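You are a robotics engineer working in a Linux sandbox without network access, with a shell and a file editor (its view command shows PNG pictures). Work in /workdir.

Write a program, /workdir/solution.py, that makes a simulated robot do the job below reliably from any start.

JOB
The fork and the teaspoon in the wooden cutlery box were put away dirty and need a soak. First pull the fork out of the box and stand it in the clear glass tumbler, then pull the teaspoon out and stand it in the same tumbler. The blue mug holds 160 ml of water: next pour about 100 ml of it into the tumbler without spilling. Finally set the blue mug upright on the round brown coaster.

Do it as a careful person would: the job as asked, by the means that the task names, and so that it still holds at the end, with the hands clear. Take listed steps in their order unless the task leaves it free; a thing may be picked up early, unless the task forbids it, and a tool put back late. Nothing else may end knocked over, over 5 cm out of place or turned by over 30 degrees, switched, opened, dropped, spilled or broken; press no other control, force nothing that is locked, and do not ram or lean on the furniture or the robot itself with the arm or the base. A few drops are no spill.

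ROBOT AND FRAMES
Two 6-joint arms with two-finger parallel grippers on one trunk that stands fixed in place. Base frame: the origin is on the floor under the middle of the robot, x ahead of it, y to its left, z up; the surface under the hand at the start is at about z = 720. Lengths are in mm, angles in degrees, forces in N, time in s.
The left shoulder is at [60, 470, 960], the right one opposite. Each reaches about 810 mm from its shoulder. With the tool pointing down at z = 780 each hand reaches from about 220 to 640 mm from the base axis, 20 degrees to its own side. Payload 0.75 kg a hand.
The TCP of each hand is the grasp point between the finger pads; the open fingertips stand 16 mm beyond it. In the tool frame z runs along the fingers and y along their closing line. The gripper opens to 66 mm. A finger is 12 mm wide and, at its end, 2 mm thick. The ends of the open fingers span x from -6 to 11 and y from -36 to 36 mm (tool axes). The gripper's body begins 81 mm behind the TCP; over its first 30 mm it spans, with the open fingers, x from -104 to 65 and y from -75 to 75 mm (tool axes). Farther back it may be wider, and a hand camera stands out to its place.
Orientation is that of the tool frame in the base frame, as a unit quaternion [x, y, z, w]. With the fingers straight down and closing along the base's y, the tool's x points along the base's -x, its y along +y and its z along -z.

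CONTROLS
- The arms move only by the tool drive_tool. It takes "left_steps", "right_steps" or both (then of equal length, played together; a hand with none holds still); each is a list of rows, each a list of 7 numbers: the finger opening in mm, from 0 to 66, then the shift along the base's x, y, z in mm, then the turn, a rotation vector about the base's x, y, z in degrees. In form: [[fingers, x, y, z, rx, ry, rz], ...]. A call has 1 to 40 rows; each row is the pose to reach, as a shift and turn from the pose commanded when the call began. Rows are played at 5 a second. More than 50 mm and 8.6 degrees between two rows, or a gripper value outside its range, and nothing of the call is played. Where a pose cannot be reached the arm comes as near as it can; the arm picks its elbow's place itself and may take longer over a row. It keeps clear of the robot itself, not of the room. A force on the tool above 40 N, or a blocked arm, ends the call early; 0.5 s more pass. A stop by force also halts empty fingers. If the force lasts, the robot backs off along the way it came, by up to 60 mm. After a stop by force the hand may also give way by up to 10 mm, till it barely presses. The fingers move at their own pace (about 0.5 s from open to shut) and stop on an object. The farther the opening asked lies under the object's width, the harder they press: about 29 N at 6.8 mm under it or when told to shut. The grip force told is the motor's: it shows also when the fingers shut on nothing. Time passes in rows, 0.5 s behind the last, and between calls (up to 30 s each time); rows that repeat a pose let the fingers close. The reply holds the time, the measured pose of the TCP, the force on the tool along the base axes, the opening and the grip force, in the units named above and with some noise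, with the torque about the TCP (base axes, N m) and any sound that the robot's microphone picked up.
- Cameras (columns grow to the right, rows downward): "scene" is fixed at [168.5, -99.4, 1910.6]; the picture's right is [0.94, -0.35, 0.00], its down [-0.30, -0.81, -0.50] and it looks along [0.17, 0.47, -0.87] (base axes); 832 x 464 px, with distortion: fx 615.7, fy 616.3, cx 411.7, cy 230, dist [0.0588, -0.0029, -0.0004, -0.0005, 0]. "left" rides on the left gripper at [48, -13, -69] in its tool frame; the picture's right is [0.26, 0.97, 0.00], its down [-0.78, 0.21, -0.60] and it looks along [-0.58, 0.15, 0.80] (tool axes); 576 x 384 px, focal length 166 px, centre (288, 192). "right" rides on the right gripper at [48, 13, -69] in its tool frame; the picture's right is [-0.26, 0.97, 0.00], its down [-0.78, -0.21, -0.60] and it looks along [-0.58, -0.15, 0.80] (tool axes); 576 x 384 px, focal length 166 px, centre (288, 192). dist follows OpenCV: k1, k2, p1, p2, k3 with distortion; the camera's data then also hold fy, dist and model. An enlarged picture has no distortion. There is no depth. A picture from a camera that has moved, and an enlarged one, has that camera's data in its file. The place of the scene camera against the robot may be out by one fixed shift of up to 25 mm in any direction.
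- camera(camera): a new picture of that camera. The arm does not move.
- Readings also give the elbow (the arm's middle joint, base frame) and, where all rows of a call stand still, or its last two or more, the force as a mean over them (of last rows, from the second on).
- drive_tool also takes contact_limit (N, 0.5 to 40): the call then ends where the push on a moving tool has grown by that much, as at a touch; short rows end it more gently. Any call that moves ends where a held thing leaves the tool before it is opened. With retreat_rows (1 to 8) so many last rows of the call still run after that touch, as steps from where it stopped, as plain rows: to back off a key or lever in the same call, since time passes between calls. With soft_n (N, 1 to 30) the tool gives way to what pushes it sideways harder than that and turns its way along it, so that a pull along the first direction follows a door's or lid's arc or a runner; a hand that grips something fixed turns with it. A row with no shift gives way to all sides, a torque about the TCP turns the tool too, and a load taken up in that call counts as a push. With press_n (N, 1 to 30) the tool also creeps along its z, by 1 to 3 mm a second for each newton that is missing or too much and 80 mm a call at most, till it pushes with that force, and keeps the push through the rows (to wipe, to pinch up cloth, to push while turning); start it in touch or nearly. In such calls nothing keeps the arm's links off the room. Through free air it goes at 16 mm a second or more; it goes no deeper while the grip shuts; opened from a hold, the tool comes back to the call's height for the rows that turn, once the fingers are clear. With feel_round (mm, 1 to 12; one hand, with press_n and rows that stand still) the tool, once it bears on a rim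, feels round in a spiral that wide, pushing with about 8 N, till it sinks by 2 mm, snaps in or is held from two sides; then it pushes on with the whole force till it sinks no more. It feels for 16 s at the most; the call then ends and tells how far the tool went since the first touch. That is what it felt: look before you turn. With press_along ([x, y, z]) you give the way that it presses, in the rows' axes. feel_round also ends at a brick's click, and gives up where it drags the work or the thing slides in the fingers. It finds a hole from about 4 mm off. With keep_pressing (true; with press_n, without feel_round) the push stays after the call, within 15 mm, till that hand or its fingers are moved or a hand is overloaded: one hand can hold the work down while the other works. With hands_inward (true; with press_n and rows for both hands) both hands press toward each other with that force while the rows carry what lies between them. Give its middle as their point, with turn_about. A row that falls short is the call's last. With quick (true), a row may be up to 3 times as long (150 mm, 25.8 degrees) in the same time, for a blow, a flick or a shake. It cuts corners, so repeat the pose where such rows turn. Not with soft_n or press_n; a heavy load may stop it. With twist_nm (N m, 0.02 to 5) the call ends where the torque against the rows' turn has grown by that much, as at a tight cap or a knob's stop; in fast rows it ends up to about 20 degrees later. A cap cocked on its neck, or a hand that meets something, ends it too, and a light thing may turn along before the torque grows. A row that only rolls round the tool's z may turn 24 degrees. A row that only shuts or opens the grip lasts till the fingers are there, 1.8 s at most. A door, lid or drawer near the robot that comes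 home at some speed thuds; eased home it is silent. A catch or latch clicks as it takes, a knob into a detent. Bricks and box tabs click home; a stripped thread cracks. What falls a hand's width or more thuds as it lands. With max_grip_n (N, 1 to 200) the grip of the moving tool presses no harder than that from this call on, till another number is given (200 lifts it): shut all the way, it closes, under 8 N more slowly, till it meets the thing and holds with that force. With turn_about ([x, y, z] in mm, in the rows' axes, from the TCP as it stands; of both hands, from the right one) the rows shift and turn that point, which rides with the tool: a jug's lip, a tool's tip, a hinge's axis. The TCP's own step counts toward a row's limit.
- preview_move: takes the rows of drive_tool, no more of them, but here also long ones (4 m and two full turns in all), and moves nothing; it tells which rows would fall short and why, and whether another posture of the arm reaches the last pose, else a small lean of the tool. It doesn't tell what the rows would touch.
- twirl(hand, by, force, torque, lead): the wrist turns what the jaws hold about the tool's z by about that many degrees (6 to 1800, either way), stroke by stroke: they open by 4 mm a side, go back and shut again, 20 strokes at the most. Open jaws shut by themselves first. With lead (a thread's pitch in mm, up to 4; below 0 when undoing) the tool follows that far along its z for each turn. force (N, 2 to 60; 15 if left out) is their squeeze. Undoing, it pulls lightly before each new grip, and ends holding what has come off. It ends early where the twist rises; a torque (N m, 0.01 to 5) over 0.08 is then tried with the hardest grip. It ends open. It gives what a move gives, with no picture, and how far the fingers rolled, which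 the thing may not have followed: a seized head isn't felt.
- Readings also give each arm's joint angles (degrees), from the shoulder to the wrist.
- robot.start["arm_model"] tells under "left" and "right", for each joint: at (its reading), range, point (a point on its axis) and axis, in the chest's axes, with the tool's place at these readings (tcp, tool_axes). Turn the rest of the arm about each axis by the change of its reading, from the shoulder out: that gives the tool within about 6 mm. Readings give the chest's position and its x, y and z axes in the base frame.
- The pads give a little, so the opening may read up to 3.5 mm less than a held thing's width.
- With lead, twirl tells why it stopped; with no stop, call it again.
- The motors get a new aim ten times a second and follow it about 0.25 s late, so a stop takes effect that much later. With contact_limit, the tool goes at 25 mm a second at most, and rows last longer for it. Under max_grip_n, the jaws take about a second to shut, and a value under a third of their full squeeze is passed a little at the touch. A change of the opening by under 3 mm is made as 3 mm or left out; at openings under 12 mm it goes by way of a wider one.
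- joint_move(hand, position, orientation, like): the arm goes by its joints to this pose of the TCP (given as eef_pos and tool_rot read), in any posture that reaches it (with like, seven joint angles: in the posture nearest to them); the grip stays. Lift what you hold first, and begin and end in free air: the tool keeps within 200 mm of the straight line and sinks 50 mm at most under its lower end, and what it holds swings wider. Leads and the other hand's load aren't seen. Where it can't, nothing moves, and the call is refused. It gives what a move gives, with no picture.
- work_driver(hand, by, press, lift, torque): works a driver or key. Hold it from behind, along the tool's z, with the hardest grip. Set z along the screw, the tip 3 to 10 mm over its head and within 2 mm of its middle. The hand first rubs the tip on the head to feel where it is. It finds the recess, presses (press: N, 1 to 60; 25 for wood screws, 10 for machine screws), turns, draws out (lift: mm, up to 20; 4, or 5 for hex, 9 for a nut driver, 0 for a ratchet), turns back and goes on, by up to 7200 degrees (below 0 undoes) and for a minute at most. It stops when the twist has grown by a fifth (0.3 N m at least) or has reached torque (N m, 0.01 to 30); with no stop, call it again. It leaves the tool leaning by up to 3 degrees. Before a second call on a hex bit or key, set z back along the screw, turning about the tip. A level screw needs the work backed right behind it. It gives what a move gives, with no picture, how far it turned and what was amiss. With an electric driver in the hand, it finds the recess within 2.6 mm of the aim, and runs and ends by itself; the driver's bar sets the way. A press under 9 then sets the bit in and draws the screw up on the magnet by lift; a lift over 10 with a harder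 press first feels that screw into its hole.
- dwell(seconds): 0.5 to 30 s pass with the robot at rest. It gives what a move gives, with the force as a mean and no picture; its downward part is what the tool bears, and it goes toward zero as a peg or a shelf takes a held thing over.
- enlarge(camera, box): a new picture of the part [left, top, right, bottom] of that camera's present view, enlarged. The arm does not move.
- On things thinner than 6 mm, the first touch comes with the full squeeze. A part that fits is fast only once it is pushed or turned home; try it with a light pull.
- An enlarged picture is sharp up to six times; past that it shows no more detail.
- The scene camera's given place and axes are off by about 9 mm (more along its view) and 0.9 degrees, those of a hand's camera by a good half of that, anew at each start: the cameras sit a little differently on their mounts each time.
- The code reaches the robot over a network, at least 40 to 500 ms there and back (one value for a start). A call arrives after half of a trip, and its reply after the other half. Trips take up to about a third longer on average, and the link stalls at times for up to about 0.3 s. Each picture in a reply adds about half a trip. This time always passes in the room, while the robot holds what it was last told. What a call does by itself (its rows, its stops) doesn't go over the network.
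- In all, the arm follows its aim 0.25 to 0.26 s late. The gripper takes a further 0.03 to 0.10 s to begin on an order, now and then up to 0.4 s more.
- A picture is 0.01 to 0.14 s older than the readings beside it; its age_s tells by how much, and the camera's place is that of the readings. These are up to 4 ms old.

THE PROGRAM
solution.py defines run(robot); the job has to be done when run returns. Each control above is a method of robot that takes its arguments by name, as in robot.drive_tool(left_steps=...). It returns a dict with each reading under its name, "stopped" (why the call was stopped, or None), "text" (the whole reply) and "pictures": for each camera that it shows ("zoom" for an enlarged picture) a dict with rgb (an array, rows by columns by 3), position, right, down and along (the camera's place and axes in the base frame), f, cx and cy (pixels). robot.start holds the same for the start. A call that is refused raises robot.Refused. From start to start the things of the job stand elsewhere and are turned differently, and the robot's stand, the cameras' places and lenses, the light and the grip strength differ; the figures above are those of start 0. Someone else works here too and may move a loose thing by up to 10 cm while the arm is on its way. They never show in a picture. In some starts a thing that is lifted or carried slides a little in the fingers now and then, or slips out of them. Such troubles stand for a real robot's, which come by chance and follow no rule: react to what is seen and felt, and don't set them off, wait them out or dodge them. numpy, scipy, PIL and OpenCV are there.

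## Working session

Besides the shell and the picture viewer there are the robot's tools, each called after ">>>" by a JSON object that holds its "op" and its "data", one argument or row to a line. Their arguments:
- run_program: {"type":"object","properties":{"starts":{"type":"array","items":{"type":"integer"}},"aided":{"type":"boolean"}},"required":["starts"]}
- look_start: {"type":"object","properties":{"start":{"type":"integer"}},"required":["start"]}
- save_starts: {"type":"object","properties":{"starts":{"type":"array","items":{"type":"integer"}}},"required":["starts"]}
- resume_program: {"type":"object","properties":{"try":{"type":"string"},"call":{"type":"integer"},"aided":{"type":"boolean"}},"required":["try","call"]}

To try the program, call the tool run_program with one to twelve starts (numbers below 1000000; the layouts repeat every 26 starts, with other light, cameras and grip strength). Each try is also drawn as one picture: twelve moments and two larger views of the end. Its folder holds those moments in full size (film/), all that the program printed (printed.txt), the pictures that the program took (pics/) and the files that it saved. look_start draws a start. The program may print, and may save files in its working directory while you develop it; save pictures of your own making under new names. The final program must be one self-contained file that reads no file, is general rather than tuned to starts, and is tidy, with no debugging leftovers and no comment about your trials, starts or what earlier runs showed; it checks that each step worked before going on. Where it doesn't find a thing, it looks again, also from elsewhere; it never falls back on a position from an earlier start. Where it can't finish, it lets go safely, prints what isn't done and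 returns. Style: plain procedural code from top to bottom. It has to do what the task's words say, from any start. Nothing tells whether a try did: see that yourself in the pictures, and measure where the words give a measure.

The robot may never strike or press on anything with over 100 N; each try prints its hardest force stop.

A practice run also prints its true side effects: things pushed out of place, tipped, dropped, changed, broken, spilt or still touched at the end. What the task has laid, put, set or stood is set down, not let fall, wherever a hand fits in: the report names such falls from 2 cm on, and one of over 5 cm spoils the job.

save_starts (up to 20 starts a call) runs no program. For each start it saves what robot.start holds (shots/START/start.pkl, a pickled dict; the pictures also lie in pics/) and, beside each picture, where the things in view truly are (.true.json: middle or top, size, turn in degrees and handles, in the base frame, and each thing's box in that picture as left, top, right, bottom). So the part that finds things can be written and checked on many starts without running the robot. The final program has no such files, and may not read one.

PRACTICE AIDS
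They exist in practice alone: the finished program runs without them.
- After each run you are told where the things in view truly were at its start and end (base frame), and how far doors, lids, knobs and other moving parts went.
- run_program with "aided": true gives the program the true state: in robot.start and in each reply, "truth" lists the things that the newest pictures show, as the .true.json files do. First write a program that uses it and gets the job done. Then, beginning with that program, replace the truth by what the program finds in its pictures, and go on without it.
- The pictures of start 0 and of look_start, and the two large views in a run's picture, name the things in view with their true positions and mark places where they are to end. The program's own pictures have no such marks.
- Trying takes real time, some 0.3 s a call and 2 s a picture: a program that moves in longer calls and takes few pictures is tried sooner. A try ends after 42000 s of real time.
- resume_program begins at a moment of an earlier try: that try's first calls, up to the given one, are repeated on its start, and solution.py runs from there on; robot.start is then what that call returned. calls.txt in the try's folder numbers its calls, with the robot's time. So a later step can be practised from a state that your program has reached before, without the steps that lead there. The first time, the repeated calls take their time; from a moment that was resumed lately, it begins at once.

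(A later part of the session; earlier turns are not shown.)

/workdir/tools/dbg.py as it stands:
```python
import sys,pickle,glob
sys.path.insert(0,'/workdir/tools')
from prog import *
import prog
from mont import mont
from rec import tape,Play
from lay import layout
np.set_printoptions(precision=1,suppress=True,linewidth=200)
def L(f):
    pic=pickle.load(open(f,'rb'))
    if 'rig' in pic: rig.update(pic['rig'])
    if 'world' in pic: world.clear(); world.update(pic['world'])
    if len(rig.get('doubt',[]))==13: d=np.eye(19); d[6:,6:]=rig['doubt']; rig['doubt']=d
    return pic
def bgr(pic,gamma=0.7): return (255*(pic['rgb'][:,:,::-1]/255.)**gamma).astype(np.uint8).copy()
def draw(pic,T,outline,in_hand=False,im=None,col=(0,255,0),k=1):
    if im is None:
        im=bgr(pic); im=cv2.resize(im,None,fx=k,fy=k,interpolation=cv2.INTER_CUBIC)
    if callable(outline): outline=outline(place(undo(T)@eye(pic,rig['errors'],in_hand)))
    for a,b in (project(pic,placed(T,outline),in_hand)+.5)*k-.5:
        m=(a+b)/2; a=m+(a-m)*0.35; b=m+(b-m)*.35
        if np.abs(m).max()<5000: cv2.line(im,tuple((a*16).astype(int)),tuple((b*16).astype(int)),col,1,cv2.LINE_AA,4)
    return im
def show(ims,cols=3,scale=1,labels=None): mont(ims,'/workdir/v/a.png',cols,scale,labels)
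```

```bash
cd /workdir && cat src/d_find.py src/e_moves.py
```

```text
# ---------------------------------------------------------------- finding the things

def mug_outline(viewer):
    """The rim's near white-to-blue border, and its far outer edge, each with the bluer side on its right."""
    toward = bearing(viewer)
    return np.concatenate([ring(38.3, 94.6, toward - 105, toward + 105, 43),
                           ring(39.8, 93.4, toward + 270, toward + 90, 37)])


def tumbler_outline(viewer):
    return np.concatenate([ring(39.6, 91), ring(37.5, 91), ring(33.5, TUMBLER_FLOOR),
                           flanks(viewer, (36, 8), (39.3, 85))])


def coaster_outline(viewer):
    return ring(50, 4, count=81)


def cutlery_outline(name, first=0, last=None):
    """An outline maker for the part of a piece between two rows of its profile."""
    y, z, half = PROFILES[name].T
    parts = [dashes(np.c_[side * half, y, z][first:last], 2.5) for side in (1, -1)]
    if name == "fork" and last is None:
        parts += [dashes(np.c_[side * half / 3, y, z][8:], 2.5) for side in (1, -1)]
    return lambda viewer: np.concatenate(parts)


OUTLINES = {"box": box_outline, "tumbler": tumbler_outline, "mug": mug_outline, "coaster": coaster_outline}
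GOOD_FIT = {"box": 0.42, "tumbler": 0.36, "mug": 0.4, "coaster": 0.42}
TOPS = {"box": (52, 95), "tumbler": (38.5, 91), "mug": (37.5, 94), "coaster": (50, 4),
        "kettle": (57, 217), "jar": (33, 164)}


def likeness(pic, name, spots):
    """How much the picture looks like the thing standing at each of these poses, by edges and colours."""
    seen_from = (undo(eye(pic, rig["errors"])) @ spots).astype(np.float32)

    def colours(radius, height):
        return sample(tones(pic), pixels(pic, placed(seen_from, ring(radius, height, count=13)[:, 0])))

    def ramp(value, low, high):
        return np.clip((value - low) / (high - low), 0, 1)

    if name == "box":
        fits = agreement(pic, *strokes(pic, seen_from, box_outline(Z)[::2]), 1.5).mean(-1)
        inside = colours(27, 95)
        return (fits + 0.1) * ramp(inside[..., 1].mean(1), 0.1, 0.25) * ramp(
            np.median(colours(100, 30)[..., 0], 1) - inside[..., 0].mean(1), 0.05, 0.45)
    radius, height = TOPS[name]
    fits = agreement(pic, *strokes(pic, seen_from, ring(radius, height, count=25)), 1.5).mean(-1) + 0.1
    inside, outside = colours(0.65 * radius, height), np.median(colours(1.45 * radius, height), 1)
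    blue = ramp(-inside[..., 1], 0.2, 0.45).mean(1)
    if name == "jar":
        return fits * blue**2
    if name == "kettle":
        return fits * ramp(inside[..., 0].mean(1), 4.4, 4.1) * ramp(np.abs(inside[..., 1]).mean(1), 0.3, 0.15)
    if name == "mug":
        wall = ramp(-colours(39, 60)[..., 1], 0.15, 0.4).mean(1)
        return fits * ramp(wall, 0, 0.25) * ramp(blue, 0.4, 0.1) * ramp(inside[..., 1].mean(1), 0.4, 0.25)
    redder = np.median(inside[..., 2], 1) - outside[:, 2]
    if name == "coaster":
        return fits * ramp(redder, 0.04, 0.16) * ramp(inside[..., 0].std(1), 0.3, 0.15)
    return fits * ramp(redder, 0.16, 0.06) * ramp(inside[..., 1].mean(1), 0.1, 0.3)


def candidates(pics, name, around, reach, slack=1):
    """The three likeliest poses of a thing within reach (x, y) of a pose, each with its likeness.

    The pictures may disagree by slack steps of the search.
    """
    xs, ys = (np.arange(-half, half + 1, 6.0) for half in reach)
    x, y = grid(xs, ys)
    spots = shifted(around, np.c_[x, y, 0 * x])
    maps = []
    for pic in pics:
        tops = placed(undo(true_pose(pic["joints"], rig["errors"])), place(spots) + TOPS[name][1] * Z)
        maps.append(np.float32(likeness(pic, name, spots) * unhidden(tops, blinds())).reshape(len(xs), -1))
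    spread = np.sort([cv2.dilate(one, np.ones((2 * slack + 1,) * 2, np.uint8)) for one in maps], 0)
    total = (0.8 * spread[-2:].mean(0) + 0.2 * np.max(maps, 0)).ravel()
    found = []
    for _ in range(3):
        best = total.argmax()
        found.append((spots[best], total[best]))
        total[np.hypot(x - x[best], y - y[best]) < 60] = -1
    return found


def upright(T, height):
    """The pose stood upright about its point at this height."""
    return pose(placed(T, height * Z) - height * Z, spin(Z, bearing(T[:, 0])))


def handle_bearing(pic, mug):
    """The way the mug's handle points: where blue shows beside the body."""
    ways = np.arange(0, 360, 3.0)
    points = placed(spin_poses(ways), np.array([(50, 0, 82), (62, 0, 78), (71, 0, 66), (73, 0, 52), (70, 0, 38),
                                                (61, 0, 26), (50, 0, 19.0)]))
    viewer = place(eye(pic, rig["errors"])) - place(mug)
    share = (np.linspace(0, MUG_HEIGHT, 12) - points[..., 2:]) / (viewer[2] - points[..., 2:])
    free = size(points[..., None, :2] + share[..., None] * (viewer - points)[..., None, :2]).min(-1) > 42
    blue = np.clip(-sample(tones(pic), project(pic, points + place(mug)))[..., 1] / 0.15, -1, 1)
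    votes = (free * (blue + 0.3)).sum(1)
    return ways[sum(np.roll(votes, step) for step in (-1, 0, 1)).argmax()]


def spin_poses(degrees):
    return pose([0, 0, 0], spin(Z, degrees))


def surround(name, T, margin):
    """Points that frame a thing in a picture."""
    half, top = {"box": (62, 150), "coaster": (50, 6), "mug": (52, 95)}.get(name, (42, 95))
    return placed(T, np.concatenate([ring(half + margin, z, count=9)[:, 0] for z in (0, top)]))


def in_view(outline_from, T):
    """An outline maker that leaves out what the fingers and their load hide of a thing at T in the tool frame."""
    def visible(viewer):
        pieces = outline_from(viewer)
        seen = unhidden(placed(T, pieces[:, 0]), blinds())
        return pieces[seen] if seen.mean() > 0.3 else pieces
    return visible


def measure(name, guess, doubt=6.0, learn=False):
    """Fit a thing standing near the guess in a new close picture. Returns the picture, or None if it isn't there."""
    pic = close_view(surround(name, guess, 20 + 1.2 * doubt))
    height, tilt = (0.3, 0.1) if learn else (2.0, 0.6)
    spread = [doubt, doubt, height, tilt, tilt, min(doubt, 10) / 1.5 if name == "box" else 0.01] if doubt else None
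    T, score = fit([marked_blue(pic) if name == "mug" else pic], in_view(OUTLINES[name], undo(tool()) @ guess),
                   guess, spread, tries=12000 if name == "box" else 4000,
                   learn_above=GOOD_FIT[name] + 0.05 if learn else None)
    note("measure", name, T, score, pic, guess)
    if score < GOOD_FIT[name]:
        return None
    world[name] = upright(T, TOPS[name][1])
    return pic


def note(*args):
    pass


# ---------------------------------------------------------------- moving and looking

def play(path, speed, spin_rate, weight=None):
    stopped = follow(path, speed, spin_rate, weight)
    if stopped:
        raise Trouble("a move ended early: " + stopped)


def grip(opening, **options):
    rig["opening"] = opening
    drive([[opening, 0, 0, 0, 0, 0, 0]] * 2, **options)


def pace():
    return (55.0, 13.0) if rig["held"] == "mug" else (120.0, 26.0)


def ways_to(goal):
    """Arched ways from here to a tool pose, each with its merit. A held mug stays level."""
    u = np.linspace(0, 1, 25)
    s = (u * u * (3 - 2 * u))[:, None]
    direct = true_pose(joints() * (1 - s) + joints_for(goal) * s, rig["errors"])
    if rig["held"] == "mug":
        direct = between(direct, levelled(direct @ undo(rig["hold"])) @ rig["hold"], 5)[
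            np.arange(25), np.minimum(np.minimum(np.arange(25), 24 - np.arange(25)), 4)]
    rise, inward = grid([0, 30, 60, 100, 150, 210], [0, 50, 110, -60])
    home = unit((shoulder() - place(direct)) * [1, 1, 0])
    ways = shifted(direct, np.sin(np.pi * u)[:, None] * (rise[:, None, None] * Z + inward[:, None, None] * home))
    merits = rate(ways[:, 1:-1, None], rig["opening"], load_balls(), enough=45).mean(1)
    jerky = np.abs(np.diff(joints_for(ways), axis=1)).max((1, 2)) > 28
    return ways, merits - 1000 * jerky - 0.02 * np.hypot(rise, inward)


def travel(goal):
    ways, merits = ways_to(goal)
    if merits.max() < -60:
        raise Trouble("there is no free way for the arm")
    play(joints_for(ways[merits.argmax(), 1:]), *pace())


def slide(goal, speed=50.0, within=None):
    """Go straight to a tool pose, and creep after it until the tool is within so many millimetres."""
    play(joints_for(between(tool(), goal, 9)[1:]), speed, pace()[1])
    for _ in range(3 if within else 0):
        if size(place(tool()) - place(goal)) < within:
            break
        play(joints_for(goal)[None], 10.0, 4.0)


def vantage(name, T, avoid=(), near=None):
    """A tool pose with a free, slanting view of a thing, close to a posture and unlike those to avoid."""
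    chance = np.random.default_rng(len(avoid))
    heading, pitch, roll, up, across, distance = chance.uniform(-1, 1, (6, 2500))
    middle = place(T) + 0.7 * TOPS[name][1] * Z
    if rig["held"] == "mug":
        R = spin(Z, 180 * heading) @ axes(rig["hold"])
    else:
        R = facing(bearing(middle - shoulder()) + 60 * heading, 28 + 34 * pitch, 105 * roll)
    rays = rotated(R, unit(np.c_[0.3 * up - 0.08, across * (1.1 if rig["held"] else 0.4), np.ones(len(up))]))
    eyes = middle - rays * (310 + 80 * distance)[:, None]
    poses = pose(eyes - rotated(R, place(rig["lens"])), R)
    merit = rate(poses[:, None], rig["opening"], load_balls(), enough=45) * (poses[:, 2, 3] > TABLE + 235)
    poses, eyes, rays, distance, merit = (values[merit > 25] for values in (poses, eyes, rays, distance, merit))
    if not len(poses):
        raise Trouble("there is no place from which to see the " + name)
    points = placed(T, np.concatenate([ring(TOPS[name][0] + 15, z, count=9)[:, 0] for z in (3, TOPS[name][1])]))
    sight = points[:, None] + (eyes[:, None, None] - points[:, None]) * np.linspace(0.05, 0.8, 10)[:, None]
    seen = unhidden(placed(undo(poses), points), blinds()) & (
        gap(np.concatenate([sight, 0 * sight[..., :1]], -1), [name, "uncharted", *PROFILES]) > 0)
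    slant = np.degrees(np.arccos(-rays[:, 2]))
    q = joints_for(poses)
    merit = (0.5 * merit + 150 * seen.mean(1) - 0.8 * np.abs(slant - (40 if name == "box" else 28)) - 5 * distance
             - 0.15 * size(q - (joints() if near is None else joints_for(near))))
    for other in avoid:
        merit += 0.6 * np.minimum(size(q - joints_for(other)), 85)
    for best in np.argsort(-merit)[:12]:
        if ways_to(poses[best])[1].max() > 0:
            break
    return poses[best]


def locate(name, guesses=None, doubt=6.0, near=None, learn=False):
    """Measure where a thing stands. Where it isn't at a guess, search wide pictures and look from elsewhere."""
    guesses, missed, used = guesses or [(world[name], 1.0)], [], []
    for _ in range(8):
        guess = max(guesses, key=lambda g: g[1] * 0.4**sum(size(place(g[0]) - m) < 25 for m in missed))[0]
        used.append(vantage(name, guess, used if missed and size(place(guess) - missed[-1]) < 25 else (), near))
        travel(used[-1])
        pic = measure(name, guess, doubt, learn)
        if pic is not None:
            if name == "mug":
                world[name] = pose(place(world[name]), spin(Z, handle_bearing(pic, world[name])))
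            return
        missed.append(place(guess))
        guesses += [found for found in candidates([wide_view()], name, guess, (132, 132)) if found[1] > 0.25]
        doubt = max(doubt, 10)
    raise Trouble("the %s was not found" % name)


def survey():
    """Calibrate the hand's camera on its own fingers, and take wide pictures of the table from above."""
    grip(OPEN)
    pic = wide_view()
    rig.update({key: pic[key] for key in ("lens", "f", "cx", "cy")})
    fit([pic], finger_outline, np.eye(4), [0.3, 0.3, 0.3, 0.1, 0.1, 0.1], True, learn_above=0.5)
    pics = []
    for inward, radius, pitch in ((-20, 290, -5), (10, 290, -8), (28, 270, 10), (48, 260, -10), (62, 270, -8),
                                  (70, 300, 10), (55, 380, -10)):
        heading = -SIDE[rig["hand"]] * inward
        T = pose(shoulder() * [1, 1, 0] + spin(Z, heading) @ [radius, 0, 1100], facing(heading, pitch))
        play(np.linspace(joints(), joints_for(T), 8)[1:], 170, 30)
        pics.append(wide_view())
    return pics


def guesses_in(pics, name, slack):
    middle = pose([430, 470 if rig["hand"] == "left" else -190, TABLE])
    return candidates(pics, name, middle, (264, 480), slack)


def chart_table():
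    """Choose the arm that has the things before it, calibrate it on the box, and find everything else."""
    for hand in ("left", "right"):
        take_hand(hand)
        park()
    for hand in ("right", "left", "right"):
        take_hand(hand)
        pics = survey()
        note("hand", [guesses_in(pics, name, 3)[0][1] for name in ("mug", "coaster", "box")], pics)
        if np.mean([guesses_in(pics, name, 3)[0][1] for name in ("mug", "coaster")]) > 0.45:
            break
        park()
    world.update(table=pose(TABLE * Z), uncharted=pose(TABLE * Z))
    locate("box", guesses_in(pics, "box", 3), 18, learn=True)
    used = [tool()]
    for _ in range(3):
        world["wall"] = world["box"]
        used.append(vantage("box", world["box"], used))
        travel(used[-1])
        measure("box", world["box"], 0, learn=True)
    world["wall"] = world["box"]
    for name in ("kettle", "jar", "mug", "tumbler", "coaster"):
        spot, likely = guesses_in(pics, name, 1)[0]
        note("likely", name, spot, likely)
        if likely > 0.36:
            world[name] = spot
    del world["uncharted"]
    for name in ("coaster", "mug", "tumbler"):
        locate(name, guesses_in(pics, name, 1), 10)
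```

```bash
cd /workdir && cat src/f_job.py v/dev.py v/resume.py v/exp4.py v/exp5.py tools/build.py
```

```text
# ---------------------------------------------------------------- the fork and the teaspoon

ABOVE_BOX = {"fork": 4, "teaspoon": 6}


def sight_in_box(name):
    """Fit the part of a piece that stands out of the box."""
    guess = world[name]
    pic = close_view(placed(guess, np.concatenate([spine(name)[6:, :3] + [x, 0, z] for x in (-30, 30) for z in (-20, 20)])))
    T, score = fit([pic], in_view(cutlery_outline(name, ABOVE_BOX[name]), undo(tool()) @ guess), guess,
                   [2.5, 2, 2, 1.5, 2, 2.5])
    note("piece", name, T, score, pic, guess)
    return T, score


def sight_in_hand():
    """Fit the held piece in the fingers."""
    name, guess = rig["held"], undo(rig["hold"])
    pic = close_view(placed(tool() @ guess, np.concatenate([spine(name)[:, :3] + [x, 0, 0] for x in (-35, 35)])))
    T, score = fit([pic], in_view(cutlery_outline(name), guess), guess, [2.5, 1, 3, 3, 6, 3], True)
    note("held", name, T, score, pic, guess)
    return T, score


def take_piece(name, keep_free):
    locate("box", near=plan_piece(name, keep_free)[1][0])
    for piece in PROFILES:
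        if piece == name or name == "fork":
            world[piece] = world["box"] @ pose(IN_BOX[piece])
    sight_in_box(name)
    hold, way_in, way_out = plan_piece(name, keep_free)
    note("grasp", name, joints_for(way_in[-1]), joints_for(way_out[-1]))
    grip(CUTLERY_OPENING)
    travel(way_in[0])
    T, score = sight_in_box(name)
    nudge = (place(T) - place(world[name])) * (score > 0.4)
    slide(shifted(way_in[-1], nudge), 40, 1.5)
    note("snap", "at " + name, world[name], name)
    grip(0)
    note("snap", "gripped " + name, world[name], name)
    world.pop(name)
    rig.update(held=name, hold=hold)
    play(joints_for(shifted(way_out[1:], nudge)), 60, 20)
    sight_in_hand()


def stand_piece(name, keep_free):
    merits, paths = stand_merits(name, rig["hold"][None], keep_free)
    locate("tumbler", near=paths[0, merits.argmax(), 0])
    merits, paths = stand_merits(name, rig["hold"][None], keep_free)
    path = paths[0, merits.argmax()]
    note("stand", name, merits.max(), joints_for(path[-1]))
    travel(path[0])
    T, score = sight_in_hand()
    note("snap", "over", world["tumbler"], "tumbler")
    slide(path[-1], 50, 2.0)
    note("snap", "down", world["tumbler"], "tumbler")
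    world[name] = tool() @ undo(rig["hold"])
    rig.update(held=None, hold=None)
    grip(36)
    note("snap", "open", world["tumbler"], "tumbler")
    slide(tool() @ pose([0, 0, -60]), 50)
    note("snap", "away", world["tumbler"], "tumbler")


# ---------------------------------------------------------------- the mug

def kept_at(tilt):
    """The millilitres that the mug keeps at a tilt."""
    x = np.linspace(-1, 1, 101) * MUG_BORE
    depth = np.maximum(MUG_HEIGHT - MUG_FLOOR - np.multiply.outer(np.tan(np.radians(tilt)), MUG_BORE - x), 0)
    return (2 * np.sqrt(MUG_BORE**2 - x**2) * depth).sum(-1) * (x[1] - x[0]) / 1000


def tilt_keeping(volume):
    tilts = np.arange(89.0, 0, -1)
    return np.interp(volume, kept_at(tilts), tilts)


def sight_mug_in_hand():
    guess = undo(rig["hold"])
    pic = close_view(placed(tool() @ guess, np.concatenate([ring(50, 95)[:, 0], ring(36, 8)[:, 0]])))
    T, score = fit([marked_blue(pic)], in_view(mug_outline, guess), guess, [1.5, 1.5, 2, 2, 2, 0.01], True)
    note("held", "mug", T, score, pic, guess)
    return pic, T, score


def take_mug():
    locate("mug", near=taking_paths(plan_mug()[0])[0])
    hold = plan_mug()[0]
    grip(44)
    travel(taking_paths(hold)[0])
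    measure("mug", world["mug"], 3)
    path = taking_paths(hold)
    note("grasp", "mug", joints_for(path[-2]), hold[2, 2])
    slide(path[-2], 35, 1.2)
    note("snap", "at mug", world["mug"], "mug")
    grip(0, max_grip_n=6)
    grip(0, max_grip_n=200)
    rig.update(held="mug", hold=undo(world.pop("mug")) @ tool())
    sight_mug_in_hand()
    slide(path[-1], 30)
    pic, T, score = sight_mug_in_hand()
    if score > 0.4:
        rig["hold"] = undo(T)


def pour():
    merits, headings, paths = pour_merits(rig["hold"][None])
    locate("tumbler", near=paths[0, merits.argmax(), 0])
    merits, headings, paths = pour_merits(rig["hold"][None])
    heading = headings[merits.argmax()]
    note("pour", heading, merits.max(), joints_for(paths[0, merits.argmax(), [0, -1]]))
    travel(paths[0, merits.argmax(), 0])

    def tip(first, last, rate):
        play(joints_for(pour_poses(rig["hold"], heading, np.linspace(first, last, 12)[1:]) @ rig["hold"]), 60, rate)

    rest(2)
    sight_mug_in_hand()
    for keep in (120, 85, 60):
        tilt = tilt_keeping(keep)
        tip(0, 42, 14)
        tip(42, tilt, 4)
        note("snap", "pour", world["tumbler"], "tumbler")
        rest(3)
        note("tilt", tilt, np.degrees(np.arccos((tool() @ undo(rig["hold"]))[2, 2])))
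        tip(tilt, 0, 14)
        rest(2)
        sight_mug_in_hand()


def set_mug_down():
    merits, paths = setting_merits(rig["hold"][None])
    locate("coaster", near=paths[0, merits.argmax(), 0])
    merits, paths = setting_merits(rig["hold"][None])
    path = paths[0, merits.argmax()]
    travel(path[0])
    slide(shifted(path[2], 12 * Z), 40, 2)
    slide(shifted(path[2], -2 * Z), 12)
    note("snap", "set", world["coaster"], "coaster")
    world["mug"] = upright(tool() @ undo(rig["hold"]), 0)
    rig.update(held=None, hold=None)
    grip(30)
    slide(path[3], 40)


def run(robot):
    rig.update(robot=robot, readings=robot.start)
    chart_table()
    world["teaspoon"] = world["box"] @ pose(IN_BOX["teaspoon"])
    for name in PROFILES:
        keep_free = plan_mug()[1]
        if name == "fork":
            sweep = np.concatenate(plan_piece("teaspoon", keep_free)[1:])
            keep_free = np.vstack([keep_free, arm_balls(sweep, CUTLERY_OPENING).reshape(-1, 4)])
            world["fork"] = world["box"] @ pose(IN_BOX["fork"])
        take_piece(name, keep_free)
        stand_piece(name, keep_free)
    take_mug()
    pour()
    set_mug_down()
    grip(OPEN)
    locate("mug")
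    locate("tumbler")
    park()
N=[0]
def keep(pic,tag,**kw):
    N[0]+=1; d={k:v for k,v in pic.items() if isinstance(k,str) and k not in('tones','edges')}
    pickle.dump(dict(d,rig={k:v for k,v in rig.items() if k not in('robot','readings')},world=dict(world),**kw),open('%02d_%s.pkl'%(N[0],tag.replace(' ','_')),'wb')); return pic
LOG=open('log.txt','w')
def say(*a): print(*a,file=LOG,flush=True)
def note(kind,*a):
    head='%3d c%d t%d %s'%(N[0]+1,rig['robot'].n,rig['readings']['time_s'],kind)
    if kind in('measure','piece','held'):
        name,T,sc,pic,guess=a; keep(pic,kind+'_'+name,T=T,guess=guess,name=name,kind=kind,score=sc); d=undo(guess)@T
        say(head,name,'%.2f'%sc,place(T),'moved',place(d),turn_vector(axes(d)),rig['errors'][1:7] if name=='box' else '')
    elif kind=='hand':
        say(head,np.round(a[0],2).tolist()); [keep(p,'survey') for p in a[1]]
    elif kind=='likely': say(head,a[0],place(a[1]),'%.2f'%a[2])
    elif kind=='snap':
        tag,T,name=a
        if SNAP: keep(wide_view(),tag,T=T,name=name,kind='snap'); keep(rig['robot'].enlarge(camera='scene',box=scene_box(place(T)+(0 if name in PROFILES else 90)*Z))['pictures']['zoom'],'scene')
        say(head,tag,place(tool()),'w',reading('grip_width'))
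    else: say(head,*a)
SNAP=True
def scene_box(p,half=70):
    pic=rig['robot'].start['pictures']['scene']; u,v=pixels(pic,placed(undo(camera_pose(pic)),p))
    u=np.clip(u,half*1.5,832-half*1.5); v=np.clip(v,half,464-half)
    return [int(u-half*1.5),int(v-half),int(u+half*1.5),int(v+half)]
_run=run
def run(robot):
    import time; t=time.process_time()
    try: _run(Rec(robot))
    finally: say('cpu %.0f'%(time.process_time()-t))
import glob
def restore(robot,d,n):
    p=pickle.load(open(glob.glob('/workdir/runs/%s/%02d_*.pkl'%(d,n))[0],'rb')); take_hand(p['rig']['hand']); rig.update(p['rig']); world.update(p['world'])
    s=pickle.load(open('/workdir/runs/%s/01_survey.pkl'%d,'rb')); rig.update({k:s[k] for k in('f','cx','cy')})
    st=dict(robot.start); st['pictures']=tape('/workdir/runs/'+d)[0]['pictures']; robot.start=st
    rig.update(robot=robot,readings=st)
    if 'right_eef_pos' not in st: rest()
    return p
def _run(robot):
    global follow
    restore(robot,'019_start3',55)
    f0=follow
    def follow(path,*a,**k):
        q0=joints(); st=f0(path,*a,**k); say('   follow',st and 'STOP','err',path[-1]-joints(),'lever',levers(joints()).round(),'F',np.array(reading('force')),'q',joints().round()); return st
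    rig['middle']=placed(undo(rig['hold']),42*Z)
    here=tool()
    play(joints()[None],10,4,1.0)
    slide(shifted(here,35*Z),25)
    pic,T,sc=sight_mug_in_hand(); rig['hold']=undo(T); rig['middle']=placed(T,42*Z)
    pour()
    set_mug_down()
    grip(OPEN); locate('mug'); locate('tumbler'); park()
def _run(robot):
    restore(robot,'019_start3',53)
    def rep(tag): say(tag,joints().round(2),'F',np.array(reading('force')),'w',reading('grip_width'),reading('finger_force'),'z %.1f'%tool()[2,3])
    rep('start')
    grip(3.5,max_grip_n=6); rep('soft'); grip(0,max_grip_n=200); rep('hard')
    q=joints()
    def step(dq,n=2):
        nonlocal q
        a,b=forward(q)[0],forward(q+dq)[0]; q=q+dq
        row=np.r_[0,place(b)-place(a),turn_vector(axes(b)@axes(a).T)]
        return drive([row*(i+1)/n for i in range(n)]+[row])
    for i in range(14):
        if step(np.array([0,-0.7,0,0,0.7,0])): break
        rep('j2 %.1f'%(-0.7*i-0.7))
    rig.update(held='mug',hold=undo(world['mug'])@forward(q+[0,9.8,0,0,-9.8,0]+rig['errors'][:6])[0])
    sight_mug_in_hand()
    for i in range(6):
        if step(np.array([0,-0.5,1.0,0,0,0])): break
        rep('j23 %d'%i)
"build.py [extra.py] -> prog.py (all src parts) and a dev solution.py that records a tape"
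import glob,sys
src=''.join(open(f).read() for f in sorted(glob.glob('/workdir/src/[a-z]_*.py')))
open('/workdir/tools/prog.py','w').write(src)
if len(sys.argv)>1 and sys.argv[1]=='final': open('/workdir/solution.py','w').write(src)
elif len(sys.argv)>1:
    open('/workdir/solution.py','w').write(src+'\n\nimport sys,pickle; sys.path.insert(0,"/workdir/tools")\nfrom rec import *\nfrom lay import things\n'+open(sys.argv[1]).read())
```

```bash
cd /workdir && cat v/t6.py tools/lay.py tools/calls.py tools/cmd.py tools/look.py tools/rec.py && cat runs/021_start3/log.txt | head -40
```

```text
import sys,time; sys.path.insert(0,'tools')
from dbg import *
def setup(s):
    W=layout(s); take_hand('left' if s==0 else 'right'); world.clear()
    P=lambda n,yaw=0:pose([*W[n][:2],720],spin(Z,yaw))
    f=P('fork',W['teaspoon'][2]+91); world['box']=world['wall']=f@pose([24,-23,0]); world['table']=pose([0,0,720])
    for n in('tumbler','coaster','kettle'):
        if n in W: world[n]=P(n)
    if 'coffee jar' in W: world['jar']=P('coffee jar')
    world['mug']=P('mug',W['mug'][2])
    for n in PROFILES: world[n]=world['box']@pose(IN_BOX[n])
if __name__=='__main__':
  for s in range(26):
    if s in(13,23): continue
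    setup(s); t=time.time(); out='%2d'%s
    for n in PROFILES:
        hold,free=plan_mug()
        if hold is None: out+=' NOMUG'
        if n=='fork': F=world.pop('fork'); free=np.vstack([free,arm_balls(np.concatenate(plan_piece('teaspoon',free)[1:]),42).reshape(-1,4)]); world['fork']=F
        m,flat,wi,wo=cutlery_grasps(n); top=np.argsort(-m)[:24]
        sm,paths=stand_merits(n,flat[top],free); tot=m[top][:,None]+sm; i,j=np.unravel_index(tot.argmax(),tot.shape)
        a=axes(wi[top[i],-1])[:,2]
        out+=' | %s g%3.0f s%3.0f hd%4.0f pit%3.0f roll%d lean%4d/%d'%(n[:4],m[top[i]],sm[i,j],bearing(a),np.degrees(np.arccos(-a[2])),(top[i]//4)%7-3,j//3*15,j%3)
        world[n]=paths[i,j,-1]@undo(flat[top[i]])
    hold,free=plan_mug()
    if hold is None: print(out,'NOMUG'); continue
    pm,hd,pp=pour_merits(hold[None]); g=world['mug']@hold
    out+=' | mug g%3.0f sl%3.0f pour%3.0f hd%4d set%3.0f'%(rate(taking_paths(hold)[None],44,arm_ignores=['mug'])[0],np.degrees(np.arccos(-hold[2,2])),pm.max(),hd[pm.argmax()],setting_merits(hold[None])[0].max())
    print(out,joints_for(pp[0,pm.argmax(),-1]).round(),'%.1fs'%(time.time()-t))
import sys; sys.path.insert(0,'/workdir/tools')
from common import *
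def layout(s):
    t=json.load(open(f'/workdir/shots/{s}/pics/000_scene.true.json'))['things']
    for c in('left','right'):
        t+=[x for x in json.load(open(f'/workdir/shots/{s}/pics/000_{c}.true.json'))['things'] if not any(x['name']==y['name'] and x['centre']==y['centre'] for y in t)]
    return things(t)
def things(t):
    L={}
    for x in sorted(t,key=lambda x:-x['centre'][1]):
        n=x['name']; c=np.array(x['centre'][:2])
        if n=='mug':
            if 'mug' in L: L['white']=L['mug']
            d=np.array([np.cos(np.radians(x['yaw'])),np.sin(np.radians(x['yaw']))]); L['mug']=(*(c-19*d),x['yaw'])
        elif n=='kettle lid': d=c-x['pivot'][:2]; L['kettle']=(*c,np.degrees(np.arctan2(-d[1],-d[0])))
        elif n not in('lid','kettle','sugar bowl lid'): L[n]=(*c,x.get('yaw',0))
    return L
if __name__=='__main__':
    d,t=load(7); print(set(x['name'] for s in starts() for x in load(s)[1]))
    for s in range(26):
        if s in(13,23): continue
        L=layout(s); print(s,' '.join('%s(%d,%d%s)'%(k[:4],*L[k][:2],',%d'%L[k][2] if k in('mug','kettle','white') else '') for k in('fork','tumbler','mug','coaster','kettle','coffee jar','white','sugar bowl','water bottle') if k in L))
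import sys; sys.path.insert(0,'/workdir/tools')
from dbg import *
t=tape('/workdir/runs/'+sys.argv[1]); h=sys.argv[4] if len(sys.argv)>4 else 'right'
for i in range(int(sys.argv[2]),min(len(t),int(sys.argv[3])+1)):
    n,k,r=t[i]
    if isinstance(r,str): print(i,n,r); continue
    if h+'_force' not in r: continue
    rows=np.array(k.get(h+'_steps',[[0]*7]))
    print(i,n[:5],'t%.0f'%r['time_s'],len(rows),rows[-1],np.array(r[h+'_eef_pos']),'F',np.array(r[h+'_force']),'w',r[h+'_grip_width'],np.array(r[h+'_joint angles'])[[0,1,3,4,5,6]].round())
"reconstruct absolute commands from a tape: yields (call, q_measured, q_commanded, force, last step in q)"
import sys; sys.path.insert(0,'/workdir/tools')
from dbg import *
def commands(calls,start,h='right'):
    take_hand(h); rig['readings']=start; C=read_pose()
    for i,(n,k,r) in enumerate(calls,1):
        if isinstance(r,str) or h+'_eef_pos' not in r: continue
        q0=joints(); rig['readings']=r
        if h+'_steps' not in k: continue
        row=np.array(k[h+'_steps'][-1]); C=pose(place(C)+row[1:4],turn(row[4:])@axes(C))
        if r['stopped']: C=read_pose()
        yield i,joints(),inverse(C),np.array(reading('force')),joints()-q0,r
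if __name__=='__main__':
    t=tape('/workdir/runs/019_start3'); t2=tape('/workdir/runs/020_start3')
    for i,q,c,F,dq,r in commands(t[1:151]+t2[1:],t[0]):
        if i>52 and np.abs(dq).max()>0.05 or i>147: print(i,q.round(),'cmd-q',c-q,'dq',dq.round(1)[1:3],'F',F.round(),r['right_finger_force'])
"look.py dir cols scale n1 n2 ... : saved pictures with the fitted outlines"
import sys; sys.path.insert(0,'/workdir/tools')
from dbg import *
d=sys.argv[1]; ims=[];lab=[]
d=d if '/' in d else '/workdir/runs/'+d
ns=[k for a in sys.argv[4:] for k in (range(int(a.split('-')[0]),int(a.split('-')[-1])+1))]
for n in ns:
    f=glob.glob('%s/%02d_*.pkl'%(d,n))[0]; p=L(f); k=p.get('kind'); im=bgr(p)
    if k=='measure': im=draw(p,p['T'],OUTLINES[p['name']])
    elif k in('piece','held') and p['name'] in PROFILES: im=draw(p,p['T'],cutlery_outline(p['name']),k=='held')
    elif k=='held': im=draw(p,p['T'],mug_outline,True)
    if im.shape[1]>600: im=cv2.resize(im,(576,int(576*im.shape[0]/im.shape[1])),interpolation=cv2.INTER_AREA)
    ims.append(im); lab.append(f.split('/')[-1][:-4]+(' %.2f'%p['score'] if 'score' in p else ''))
show(ims,int(sys.argv[2]),float(sys.argv[3]),lab)
"dev wrapper: records every call and reply; replays them offline"
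import pickle, types, numpy as np, time
np.set_printoptions(precision=1,suppress=True,linewidth=200)
def notes(r): return [l for l in r.get('text','').split('\n') if l and not l.startswith(('left_','right_','chest','time','left joints','right joints','picture','Picture'))]
class Rec:
    def __init__(s,robot):
        s.robot=robot; s.start=robot.start; s.Refused=robot.Refused; s.f=open('tape.pkl','wb'); pickle.dump(robot.start,s.f); s.n=0
    def __getattr__(s,name):
        def call(**kw):
            try: r=getattr(s.robot,name)(**kw)
            except s.Refused as e:
                pickle.dump((name,kw,str(e)),s.f); s.f.flush(); raise
            s.n+=1; pickle.dump((name,kw,r),s.f); s.f.flush()
            if name=='drive_tool' and notes(r): print('   [%d t=%.0f]'%(s.n,r['time_s']),notes(r))
            return r
        return call
def tape(d):
    f=open(d+'/tape.pkl','rb'); out=[]
    while True:
        try: out.append(pickle.load(f))
        except Exception: return out
class Play:
    class Refused(Exception): pass
    def __init__(s,d):
        s.t=tape(d); s.start=s.t[0]; s.n=0
    def __getattr__(s,name):
        def call(**kw):
            s.n+=1; n,k,r=s.t[s.n]
            if n!=name: raise SystemExit('diverged at %d: %s vs %s'%(s.n,name,n))
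            if isinstance(r,str): raise s.Refused(r)
            return r
        return call
start [ 60.4  54.9  53.6  20.8  55.6 115.6] F [-12.4 -20.1  -0.6] w 44.0 0.1 z 806.8
soft [ 60.4  54.9  54.1  21.   55.  115.4] F [-0.3 -0.4  0.3] w 6.5 6.1 z 805.2
hard [ 60.4  54.9  54.2  21.   55.  115.4] F [-0.2 -1.4 -0.1] w 6.5 5.9 z 805.2
j2 -0.7 [ 60.4  54.8  54.2  21.   54.9 115.4] F [13.9 25.8 -3.3] w 6.5 6.3 z 805.2
j2 -1.4 [ 60.3  54.8  54.2  21.1  56.2 115.3] F [-3.5 -4.5 -5.8] w 6.2 5.2 z 805.2
j2 -2.1 [ 60.3  54.8  54.1  21.   56.9 115.4] F [ 1.8  3.8 -9.2] w 5.7 4.4 z 805.7
j2 -2.8 [ 60.2  54.6  54.   20.9  57.7 115.5] F [ -2.   -3.4 -11.7] w 5.7 4.5 z 807.0
j2 -3.5 [ 60.3  54.2  54.   20.8  58.4 115.5] F [ -0.6   0.4 -12.9] w 5.9 4.7 z 811.0
j2 -4.2 [ 60.3  53.7  54.   20.7  59.2 115.9] F [  0.2  -0.2 -14.3] w 6.5 6.2 z 815.8
j2 -4.9 [ 60.3  53.7  53.2  20.7  60.7 115.9] F [ -0.3  -1.6 -15.7] w 6.8 7.6 z 820.0
j2 -5.6 [ 60.3  53.6  53.2  20.6  61.  115.9] F [  7.9  15.3 -18.1] w 6.8 7.4 z 820.2
  1 c13 t233 held mug 0.18 [-14.5  30.8  46.6] moved [ 0.1 -0.4  0.8] [ 0.9  0.4 -0. ] 
j23 0 [ 60.4  53.8  54.   20.7  61.5 115.9] F [12.1 19.5 -0.2] w 5.7 3.2 z 814.1
j23 1 [ 60.5  53.8  54.4  20.9  61.7 115.9] F [11.9 22.5 -2. ] w 5.4 3.9 z 811.7
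j23 2 [ 60.6  53.7  55.6  21.   61.6 115.7] F [14.2 28.1 -4.5] w 5.7 4.7 z 806.9
j23 3 [ 60.7  53.1  56.6  20.9  61.2 115.8] F [13.9 27.4 -5.2] w 5.9 5.0 z 806.7
j23 4 [ 60.6  52.6  57.6  20.8  61.1 115.8] F [13.2 26.5 -5.1] w 5.9 4.4 z 806.6
j23 5 [ 60.6  51.6  59.5  21.   60.6 115.5] F [14.1 28.3 -4.8] w 6.2 5.8 z 806.8
cpu 0
```

```bash
cd /workdir && python3 tools/build.py && python3 tools/lay.py && python3 v/t6.py; cat runs/019_start3/log.txt
```

```text
{'spotted backing board', 'fork', 'kettle', 'sugar bowl lid', 'black pickup picture', 'silver pickup picture', 'kettle base', 'kettle lid', 'teaspoon', 'kettle switch', 'grey frame glass', 'water bottle', 'cutlery box', 'purple brochure page', 'large picture frame', 'sugar bowl', 'coaster', 'tea tin', 'tumbler', 'lid', 'coffee jar', 'mug'}
0 fork(621,496) tumb(307,390) mug(261,606,57) coas(447,511) kett(416,215,-145)
1 fork(577,-63) tumb(265,-172) mug(312,123,-154) coas(451,-13) kett(346,-415,-150) coff(432,234) whit(282,365,-90) suga(577,193) wate(462,374)
2 fork(588,-307) tumb(276,-310) mug(349,-91,-180) coas(459,-224) kett(339,-493,-156) coff(470,2) whit(332,145,-95) suga(611,-52) wate(513,138)
3 fork(623,-145) tumb(276,-129) mug(352,106,-93) coas(416,-98) kett(390,-317,-151) coff(481,153) whit(333,286,-91) suga(626,111) wate(513,293)
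4 fork(584,-274) tumb(260,-237) mug(252,7,-73) coas(425,-271) kett(336,-489,-154) whit(323,174,-95) wate(503,170)
5 fork(602,-111) tumb(303,-107) mug(276,132,-164) coas(413,-36) kett(396,-364,-144) coff(427,169) whit(265,283,-84) wate(443,311)
6 fork(565,-181) tumb(332,-227) mug(283,-66,100) coas(400,-64) kett(357,-411,-144) coff(390,99) whit(227,213,-84) wate(405,241)
7 fork(609,-193) tumb(295,-243) mug(303,19,111) coas(485,-207) kett(398,-456,-146) coff(441,91) whit(281,210,-86) suga(589,63) wate(460,233)
8 fork(572,-134) tumb(451,-161) mug(268,11,-66) coas(429,-10) kett(311,-450,-153) coff(454,174) whit(316,318,-95) suga(594,121) wate(496,311)
9 fork(569,-257) tumb(241,-202) mug(241,-6,-87) coas(405,-92) kett(325,-455,-153) coff(443,48) whit(302,188,-94) suga(585,-1) wate(482,186)
10 fork(607,-203) tumb(317,-188) mug(320,10,105) coas(493,-166) kett(402,-451,-144) coff(431,76) whit(267,190,-84) suga(579,52) wate(445,219)
11 fork(525,-279) tumb(216,-238) mug(262,-13,-125) coas(406,-230) kett(478,-728,63) whit(276,177,-96) wate(457,167)
12 fork(586,-267) tumb(328,-230) mug(270,-37,-98) coas(430,-89) kett(352,-411,-151) coff(448,33) whit(301,166,-91) suga(592,-11) wate(481,172)
14 fork(584,-160) tumb(326,-133) mug(249,95,-111) coas(472,-159) kett(361,-400,-149) coff(428,132) whit(273,257,-88) suga(574,97) wate(453,273)
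15 fork(592,-247) tumb(265,-221) mug(251,-58,-96) coas(403,-97) kett(379,-431,-144) coff(417,33) whit(255,148,-84) suga(565,8) wate(433,176)
16 fork(582,-214) tumb(270,-119) mug(260,18,21) coas(428,-67) kett(358,-427,-149) coff(428,78) whit(274,204,-88) suga(575,42) wate(455,219)
17 fork(586,-173) tumb(234,-227) mug(301,47,-177) coas(459,-63) kett(350,-432,-152) coff(448,126) whit(301,260,-91) wate(481,265)
18 fork(569,-249) tumb(223,-219) mug(291,-26,-20) coas(440,-241) kett(329,-429,-153) coff(438,54) whit(294,192,-93) suga(581,7) wate(475,192)
19 fork(563,-269) tumb(272,-227) mug(229,-52,-15) coas(440,-171) kett(317,-430,-154) coff(443,39) whit(304,181,-95) suga(584,-13) wate(485,176)
20 fork(589,-177) tumb(414,-244) mug(271,-7,-74) coas(447,-37) kett(349,-439,-152) coff(454,124) whit(308,260,-92) suga(598,79) wate(489,263)
21 fork(588,-177) tumb(239,-173) mug(264,42,112) coas(455,-148) kett(377,-379,-144) coff(412,103) whit(249,217,-84) wate(427,246)
22 fork(608,-230) tumb(323,-204) mug(277,36,-78) coas(489,-240) kett(378,-416,-150) coff(462,66) whit(311,197,-90) suga(607,27) wate(491,206)
24 fork(609,-156) tumb(339,-121) mug(267,132,-86) coas(479,24) coff(463,140) whit(313,272,-90) suga(608,100) wate(494,280)
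25 fork(571,-155) tumb(432,-152) mug(318,-92,105) coas(430,-45) kett(352,-396,-148) coff(411,134) whit(255,257,-87) suga(558,101) wate(435,275)
 0 | fork g 27 s 62 hd -20 pit 29 roll0 lean 330/0 | teas g 27 s 35 hd -43 pit 41 roll0 lean  15/0 | mug g 50 sl 24 pour 31 hd  40 set 50 [  15.   30.  128.  -50.  101. -106.] 3.8s
 1 | fork g 12 s 70 hd   2 pit 73 roll2 lean  45/2 | teas g  6 s  9 hd  11 pit 54 roll3 lean 255/2 | mug g 37 sl 24 pour 18 hd 150 set 50 [ 83.  29. 129. -89.  86.  70.] 2.2s
 2 | fork g 27 s 64 hd -31 pit 29 roll0 lean 210/0 | teas g 27 s 31 hd -37 pit 51 roll0 lean  60/0 | mug g 48 sl 24 pour 31 hd 160 set 50 [ 70.  29. 129. -66.  95.  68.] 3.9s
 3 | fork g 18 s 53 hd  -3 pit 57 roll2 lean 195/0 | teas g 12 s 19 hd  11 pit 54 roll3 lean  45/2 | mug g 42 sl 24 pour 14 hd 150 set 49 [ 75.  51.  77. -60. 117.  46.] 3.0s
 4 | fork g 27 s 71 hd -23 pit 36 roll0 lean 225/0 | teas g 27 s 34 hd -30 pit 57 roll0 lean  60/0 | mug g 43 sl 12 pour 37 hd 140 set 50 [ 74.  36. 111. -56. 105.  62.] 3.6s
 5 | fork g 23 s 58 hd   3 pit 66 roll1 lean  75/0 | teas g 12 s 23 hd   8 pit 59 roll2 lean 120/2 | mug g 39 sl 24 pour 42 hd 150 set 50 [ 79.  35. 113. -92.  84.  60.] 2.4s
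 6 | fork g 27 s 45 hd  -9 pit 44 roll0 lean 180/0 | teas g 26 s 13 hd -13 pit 52 roll1 lean  30/2 NOMUG
 7 | fork g 27 s 71 hd  -7 pit 51 roll0 lean  75/0 | teas g 24 s 14 hd  -7 pit 58 roll1 lean  90/2 | mug g 50 sl 12 pour 38 hd 150 set 50 [ 75.  27. 134. -86.  87.  72.] 3.2s
 8 | fork g 24 s 57 hd  -8 pit 66 roll1 lean 225/0 | teas g 18 s 37 hd   6 pit 54 roll3 lean  60/2 | mug g 50 sl  0 pour 23 hd 130 set 39 [ 57.  54.  71. -77. 101.  37.] 1.8s
 9 | fork g 27 s 69 hd -29 pit 29 roll0 lean 210/0 | teas g 27 s 34 hd -29 pit 57 roll0 lean  45/2 | mug g 42 sl 12 pour 30 hd 130 set 50 [ 75.  41.  99. -48. 115.  60.] 3.2s
10 | fork g 27 s 65 hd  -8 pit 44 roll0 lean 225/2 | teas g 25 s 28 hd  -5 pit 58 roll1 lean  75/0 | mug g 50 sl 12 pour 33 hd 160 set 50 [ 72.  37. 108. -76.  95.  56.] 2.9s
11 | fork g 27 s 72 hd -42 pit 22 roll0 lean 180/0 | teas g 27 s 33 hd -46 pit 46 roll0 lean  30/2 | mug g 50 sl 12 pour 22 hd 110 set 50 [ 70.  40. 102. -32. 120.  70.] 3.8s
12 | fork g 27 s 49 hd -27 pit 29 roll0 lean 105/0 | teas g 26 s 24 hd -27 pit 47 roll1 lean 135/0 | mug g 45 sl 12 pour 24 hd 200 set 50 [  66.   25.  142. -120.   79.   78.] 3.0s
14 | fork g 27 s 69 hd  -3 pit 74 roll0 lean  75/0 | teas g 22 s 34 hd  -2 pit 53 roll2 lean 105/0 | mug g 50 sl 24 pour 43 hd 140 set 50 [ 75.  36. 111. -87.  87.  59.] 2.8s
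15 | fork g 27 s 69 hd -13 pit 36 roll0 lean 225/0 | teas g 26 s 34 hd -20 pit 47 roll1 lean  75/0 | mug g 45 sl 12 pour 37 hd 150 set 50 [ 77.  35. 113. -63. 101.  61.] 3.5s
16 | fork g 27 s 70 hd -13 pit 44 roll0 lean 225/0 | teas g 26 s 34 hd -17 pit 52 roll1 lean  60/2 | mug g 44 sl 12 pour 33 hd 150 set 50 [ 79.  47.  86. -65. 109.  47.] 2.7s
17 | fork g 26 s 74 hd -13 pit 51 roll0 lean 210/2 | teas g 18 s 28 hd -12 pit 47 roll2 lean  45/2 | mug g 50 sl 12 pour 23 hd 140 set 50 [ 78.  36. 111. -53. 107.  63.] 2.7s
18 | fork g 27 s 75 hd -28 pit 29 roll0 lean 210/0 | teas g 27 s 26 hd -28 pit 57 roll0 lean  60/2 | mug g 50 sl  0 pour 16 hd 110 set 50 [ 75.  40. 102. -40. 117.  67.] 3.9s
19 | fork g 27 s 60 hd -30 pit 29 roll0 lean  60/0 | teas g 26 s 20 hd -39 pit 42 roll1 lean 105/0 | mug g 49 sl  0 pour 29 hd 160 set 50 [ 79.  29. 129. -80.  90.  68.] 3.6s
20 | fork g 27 s 53 hd -14 pit 51 roll0 lean 270/2 | teas g 22 s 32 hd  -6 pit 53 roll2 lean 105/0 | mug g 50 sl 12 pour 38 hd 190 set 50 [  52.   29.  130. -122.   74.   71.] 2.3s
21 | fork g 27 s 72 hd  -8 pit 44 roll0 lean 210/0 | teas g 24 s 28 hd -12 pit 52 roll1 lean  45/2 | mug g 48 sl 12 pour 22 hd 140 set 50 [ 79.  42.  96. -54. 112.  57.] 3.1s
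22 | fork g 27 s 69 hd  -2 pit 82 roll0 lean  60/0 | teas g 26 s 31 hd -11 pit 58 roll1 lean  90/0 | mug g 50 sl  0 pour 34 hd 150 set 50 [ 71.  34. 115. -78.  92.  60.] 3.4s
24 | fork g 25 s 49 hd  -3 pit 66 roll1 lean 225/0 | teas g 20 s 21 hd   2 pit 59 roll2 lean 255/0 | mug g 36 sl 34 pour 10 hd 340 set 50 [ 28.  39. 105.  82.  92. 124.] 1.5s
25 | fork g 26 s 47 hd  -9 pit 43 roll1 lean 210/2 | teas g 23 s 19 hd  -9 pit 58 roll1 lean  60/2 | mug g 50 sl  0 pour 24 hd 120 set 34 [ 58.  59.  61. -72. 112.  34.] 2.0s
  1 c26 t30 hand [0.8199999928474426, 0.8899999856948853, 0.6600000262260437]
  8 c29 t40 measure box 0.64 [ 640.4 -158.7  720. ] moved [-53.6 -16.7  -0. ] [ 0.  -0.   0.6] [0.2 0.  1.  2.3 0.1 1.9]
  9 c32 t45 measure box 0.65 [ 638.1 -160.1  720. ] moved [-2.2 -1.3 -0. ] [-0.   0.  -1.6] [ 0.2 -0.1  1.1  3.1  1.1  2.2]
 10 c35 t50 measure box 0.66 [ 633.9 -157.5  720. ] moved [-4.2  2.5  0. ] [-0.  0.  1.] [ 0.  -0.1  1.6  3.2 -0.   0.9]
 11 c38 t58 measure box 0.64 [ 635.3 -159.5  720. ] moved [ 1.4 -2.1  0. ] [-0.   0.1 -0.6] [-0.2 -0.3  1.6  3.7  0.5 -1.2]
 12 c38 t58 likely kettle [ 382. -310.  720.] 0.76
 12 c38 t58 likely jar [466. 164. 720.] 0.77
 12 c38 t58 likely mug [340. 116. 720.] 0.91
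 12 c38 t58 likely tumbler [ 262. -124.  720.] 1.05
 12 c38 t58 likely coaster [406. -88. 720.] 0.93
 12 c41 t68 measure coaster 0.73 [402.8 -90.7 721.8] moved [-3.2 -2.7  1.8] [ 0.3 -0.1 -0. ] 
 13 c44 t74 measure mug 0.83 [336.8 113.9 723.5] moved [-3.2 -2.1  3.5] [ 0.9 -0.6 -0. ] 
 14 c47 t79 measure tumbler 0.63 [ 263.1 -122.5  720.2] moved [1.1 1.5 0.2] [ 0.4 -0.1  0. ] 
 15 c50 t88 measure box 0.71 [ 634.9 -161.7  719.6] moved [-0.5 -2.3 -0.4] [ 0.4  0.2 -0. ] [-0.2 -0.3  1.6  3.7  0.5 -1.2]
 16 c52 t90 piece fork 0.60 [611.  -82.5 858.8] moved [-1.   0.1  0.1] [-0.7 -0.9  1.9] 
 17 c52 t90 grasp fork [ 46.6  54.8  58.  -68.3  43.1  76.1] [ 53.1  43.8  69.7 -90.3  51.6  94.5]
 17 c56 t95 piece fork 0.75 [614.  -83.7 860.2] moved [ 2.  -1.1  1.6] [ 0.5 -3.2 -2.6] 
 18 c58 t100 snap at fork [613.8 -83.1 864.9] w 42.1
 20 c62 t102 snap gripped fork [614.5 -83.1 866.2] w 2.7
 22 c68 t108 held fork 0.58 [4.3 0.7 4.1] moved [ 0.8  0.5 -1. ] [ 0.3 -9.2  6.7] 
 23 c71 t117 measure tumbler 0.67 [ 262.1 -122.6  719.3] moved [-0.8  0.6 -0.9] [ 0.3 -0.  -0. ] 
 24 c71 t117 stand fork 65.2607197501782 [  36.6    9.1  141.2   80.1   53.8 -153.3]
 24 c74 t122 held fork 0.61 [ 5.1 -0.4  5.1] moved [ 1.2 -0.8 -1.9] [ 2.3 -6.6  1.8] 
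 25 c74 t122 snap over [ 175.8 -174.9  989.3] w 2.7
 27 c79 t129 snap down [ 192.  -163.7  880.3] w 2.7
 29 c83 t131 snap open [ 190.7 -164.7  877.4] w 35.6
 31 c87 t134 snap away [ 215.2 -211.1  911.7] w 35.6
 33 c93 t146 measure box 0.74 [ 634.2 -161.6  720. ] moved [-1.1  0.8  0.3] [0.3 0.1 0.2] [-0.2 -0.3  1.6  3.7  0.5 -1.2]
 34 c95 t148 piece teaspoon 0.69 [ 657.7 -117.   830.3] moved [-0.9 -1.8 -0.7] [-1.  -0.7  2.1] 
 35 c95 t148 grasp teaspoon [ 39.4  56.9  60.3 -75.8  28.9  55.6] [  44.8   45.4   73.3 -103.8   39.    80.1]
 35 c99 t154 piece teaspoon 0.58 [ 658.3 -113.7  830. ] moved [-0.3  1.5 -1. ] [0.2 1.9 4.3] 
 36 c100 t157 snap at teaspoon [ 656.8 -110.7  834.5] w 41.6
 38 c104 t160 snap gripped teaspoon [ 658.2 -110.5  835.7] w 0.0
 40 c110 t165 held teaspoon 0.78 [ 3.3 -0.8  2.4] moved [-0.2 -0.2  1.1] [-2.7 -2.8 -1.5] 
 41 c113 t172 measure tumbler 0.57 [ 261.  -123.   721.7] moved [-1.   0.1  2.4] [-0.4  0.   0. ] 
 42 c113 t172 stand teaspoon 18.212066119159566 [ 77.9  44.3  81.1 -50.8  84.5  97.6]
 42 c116 t177 held teaspoon 0.79 [4.7 0.5 3.3] moved [-0.   0.  -0.9] [-5.4 -4.  -2.7] 
 43 c116 t177 snap over [312.5 -67.9 960.8] w 0.0
 45 c122 t185 snap down [298.5 -82.7 849. ] w 0.0
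 47 c126 t187 snap open [299.5 -83.3 849.1] w 35.9
 49 c130 t191 snap away [258.8 -53.8 881.1] w 35.9
 51 c136 t197 measure mug 0.80 [338.5 112.4 723.4] moved [-0.1  2.7 -0. ] [ 1.2  0.5 -0. ] 
 52 c140 t205 measure mug 0.89 [335.7 111.9 722.2] moved [-0.2 -0.8 -1.2] [ 0.2  0.1 -0. ] 
 53 c140 t205 grasp mug [ 60.4  54.9  54.8  21.3  54.7 114.9] -0.9135454576426012
 53 c144 t211 snap at mug [305.4  94.7 806.5] w 44.0
 55 c151 t218 held mug 0.81 [-29.3  35.7  76.5] moved [-0.4  0.6  1.5] [-0.5  1.6 -0. ] 
 56 c154 t221 held mug 0.69 [-29.8  33.4  84.4] moved [-2.  -2.7 -5.9] [-4.2  2.8  0. ] 
cpu 25
```

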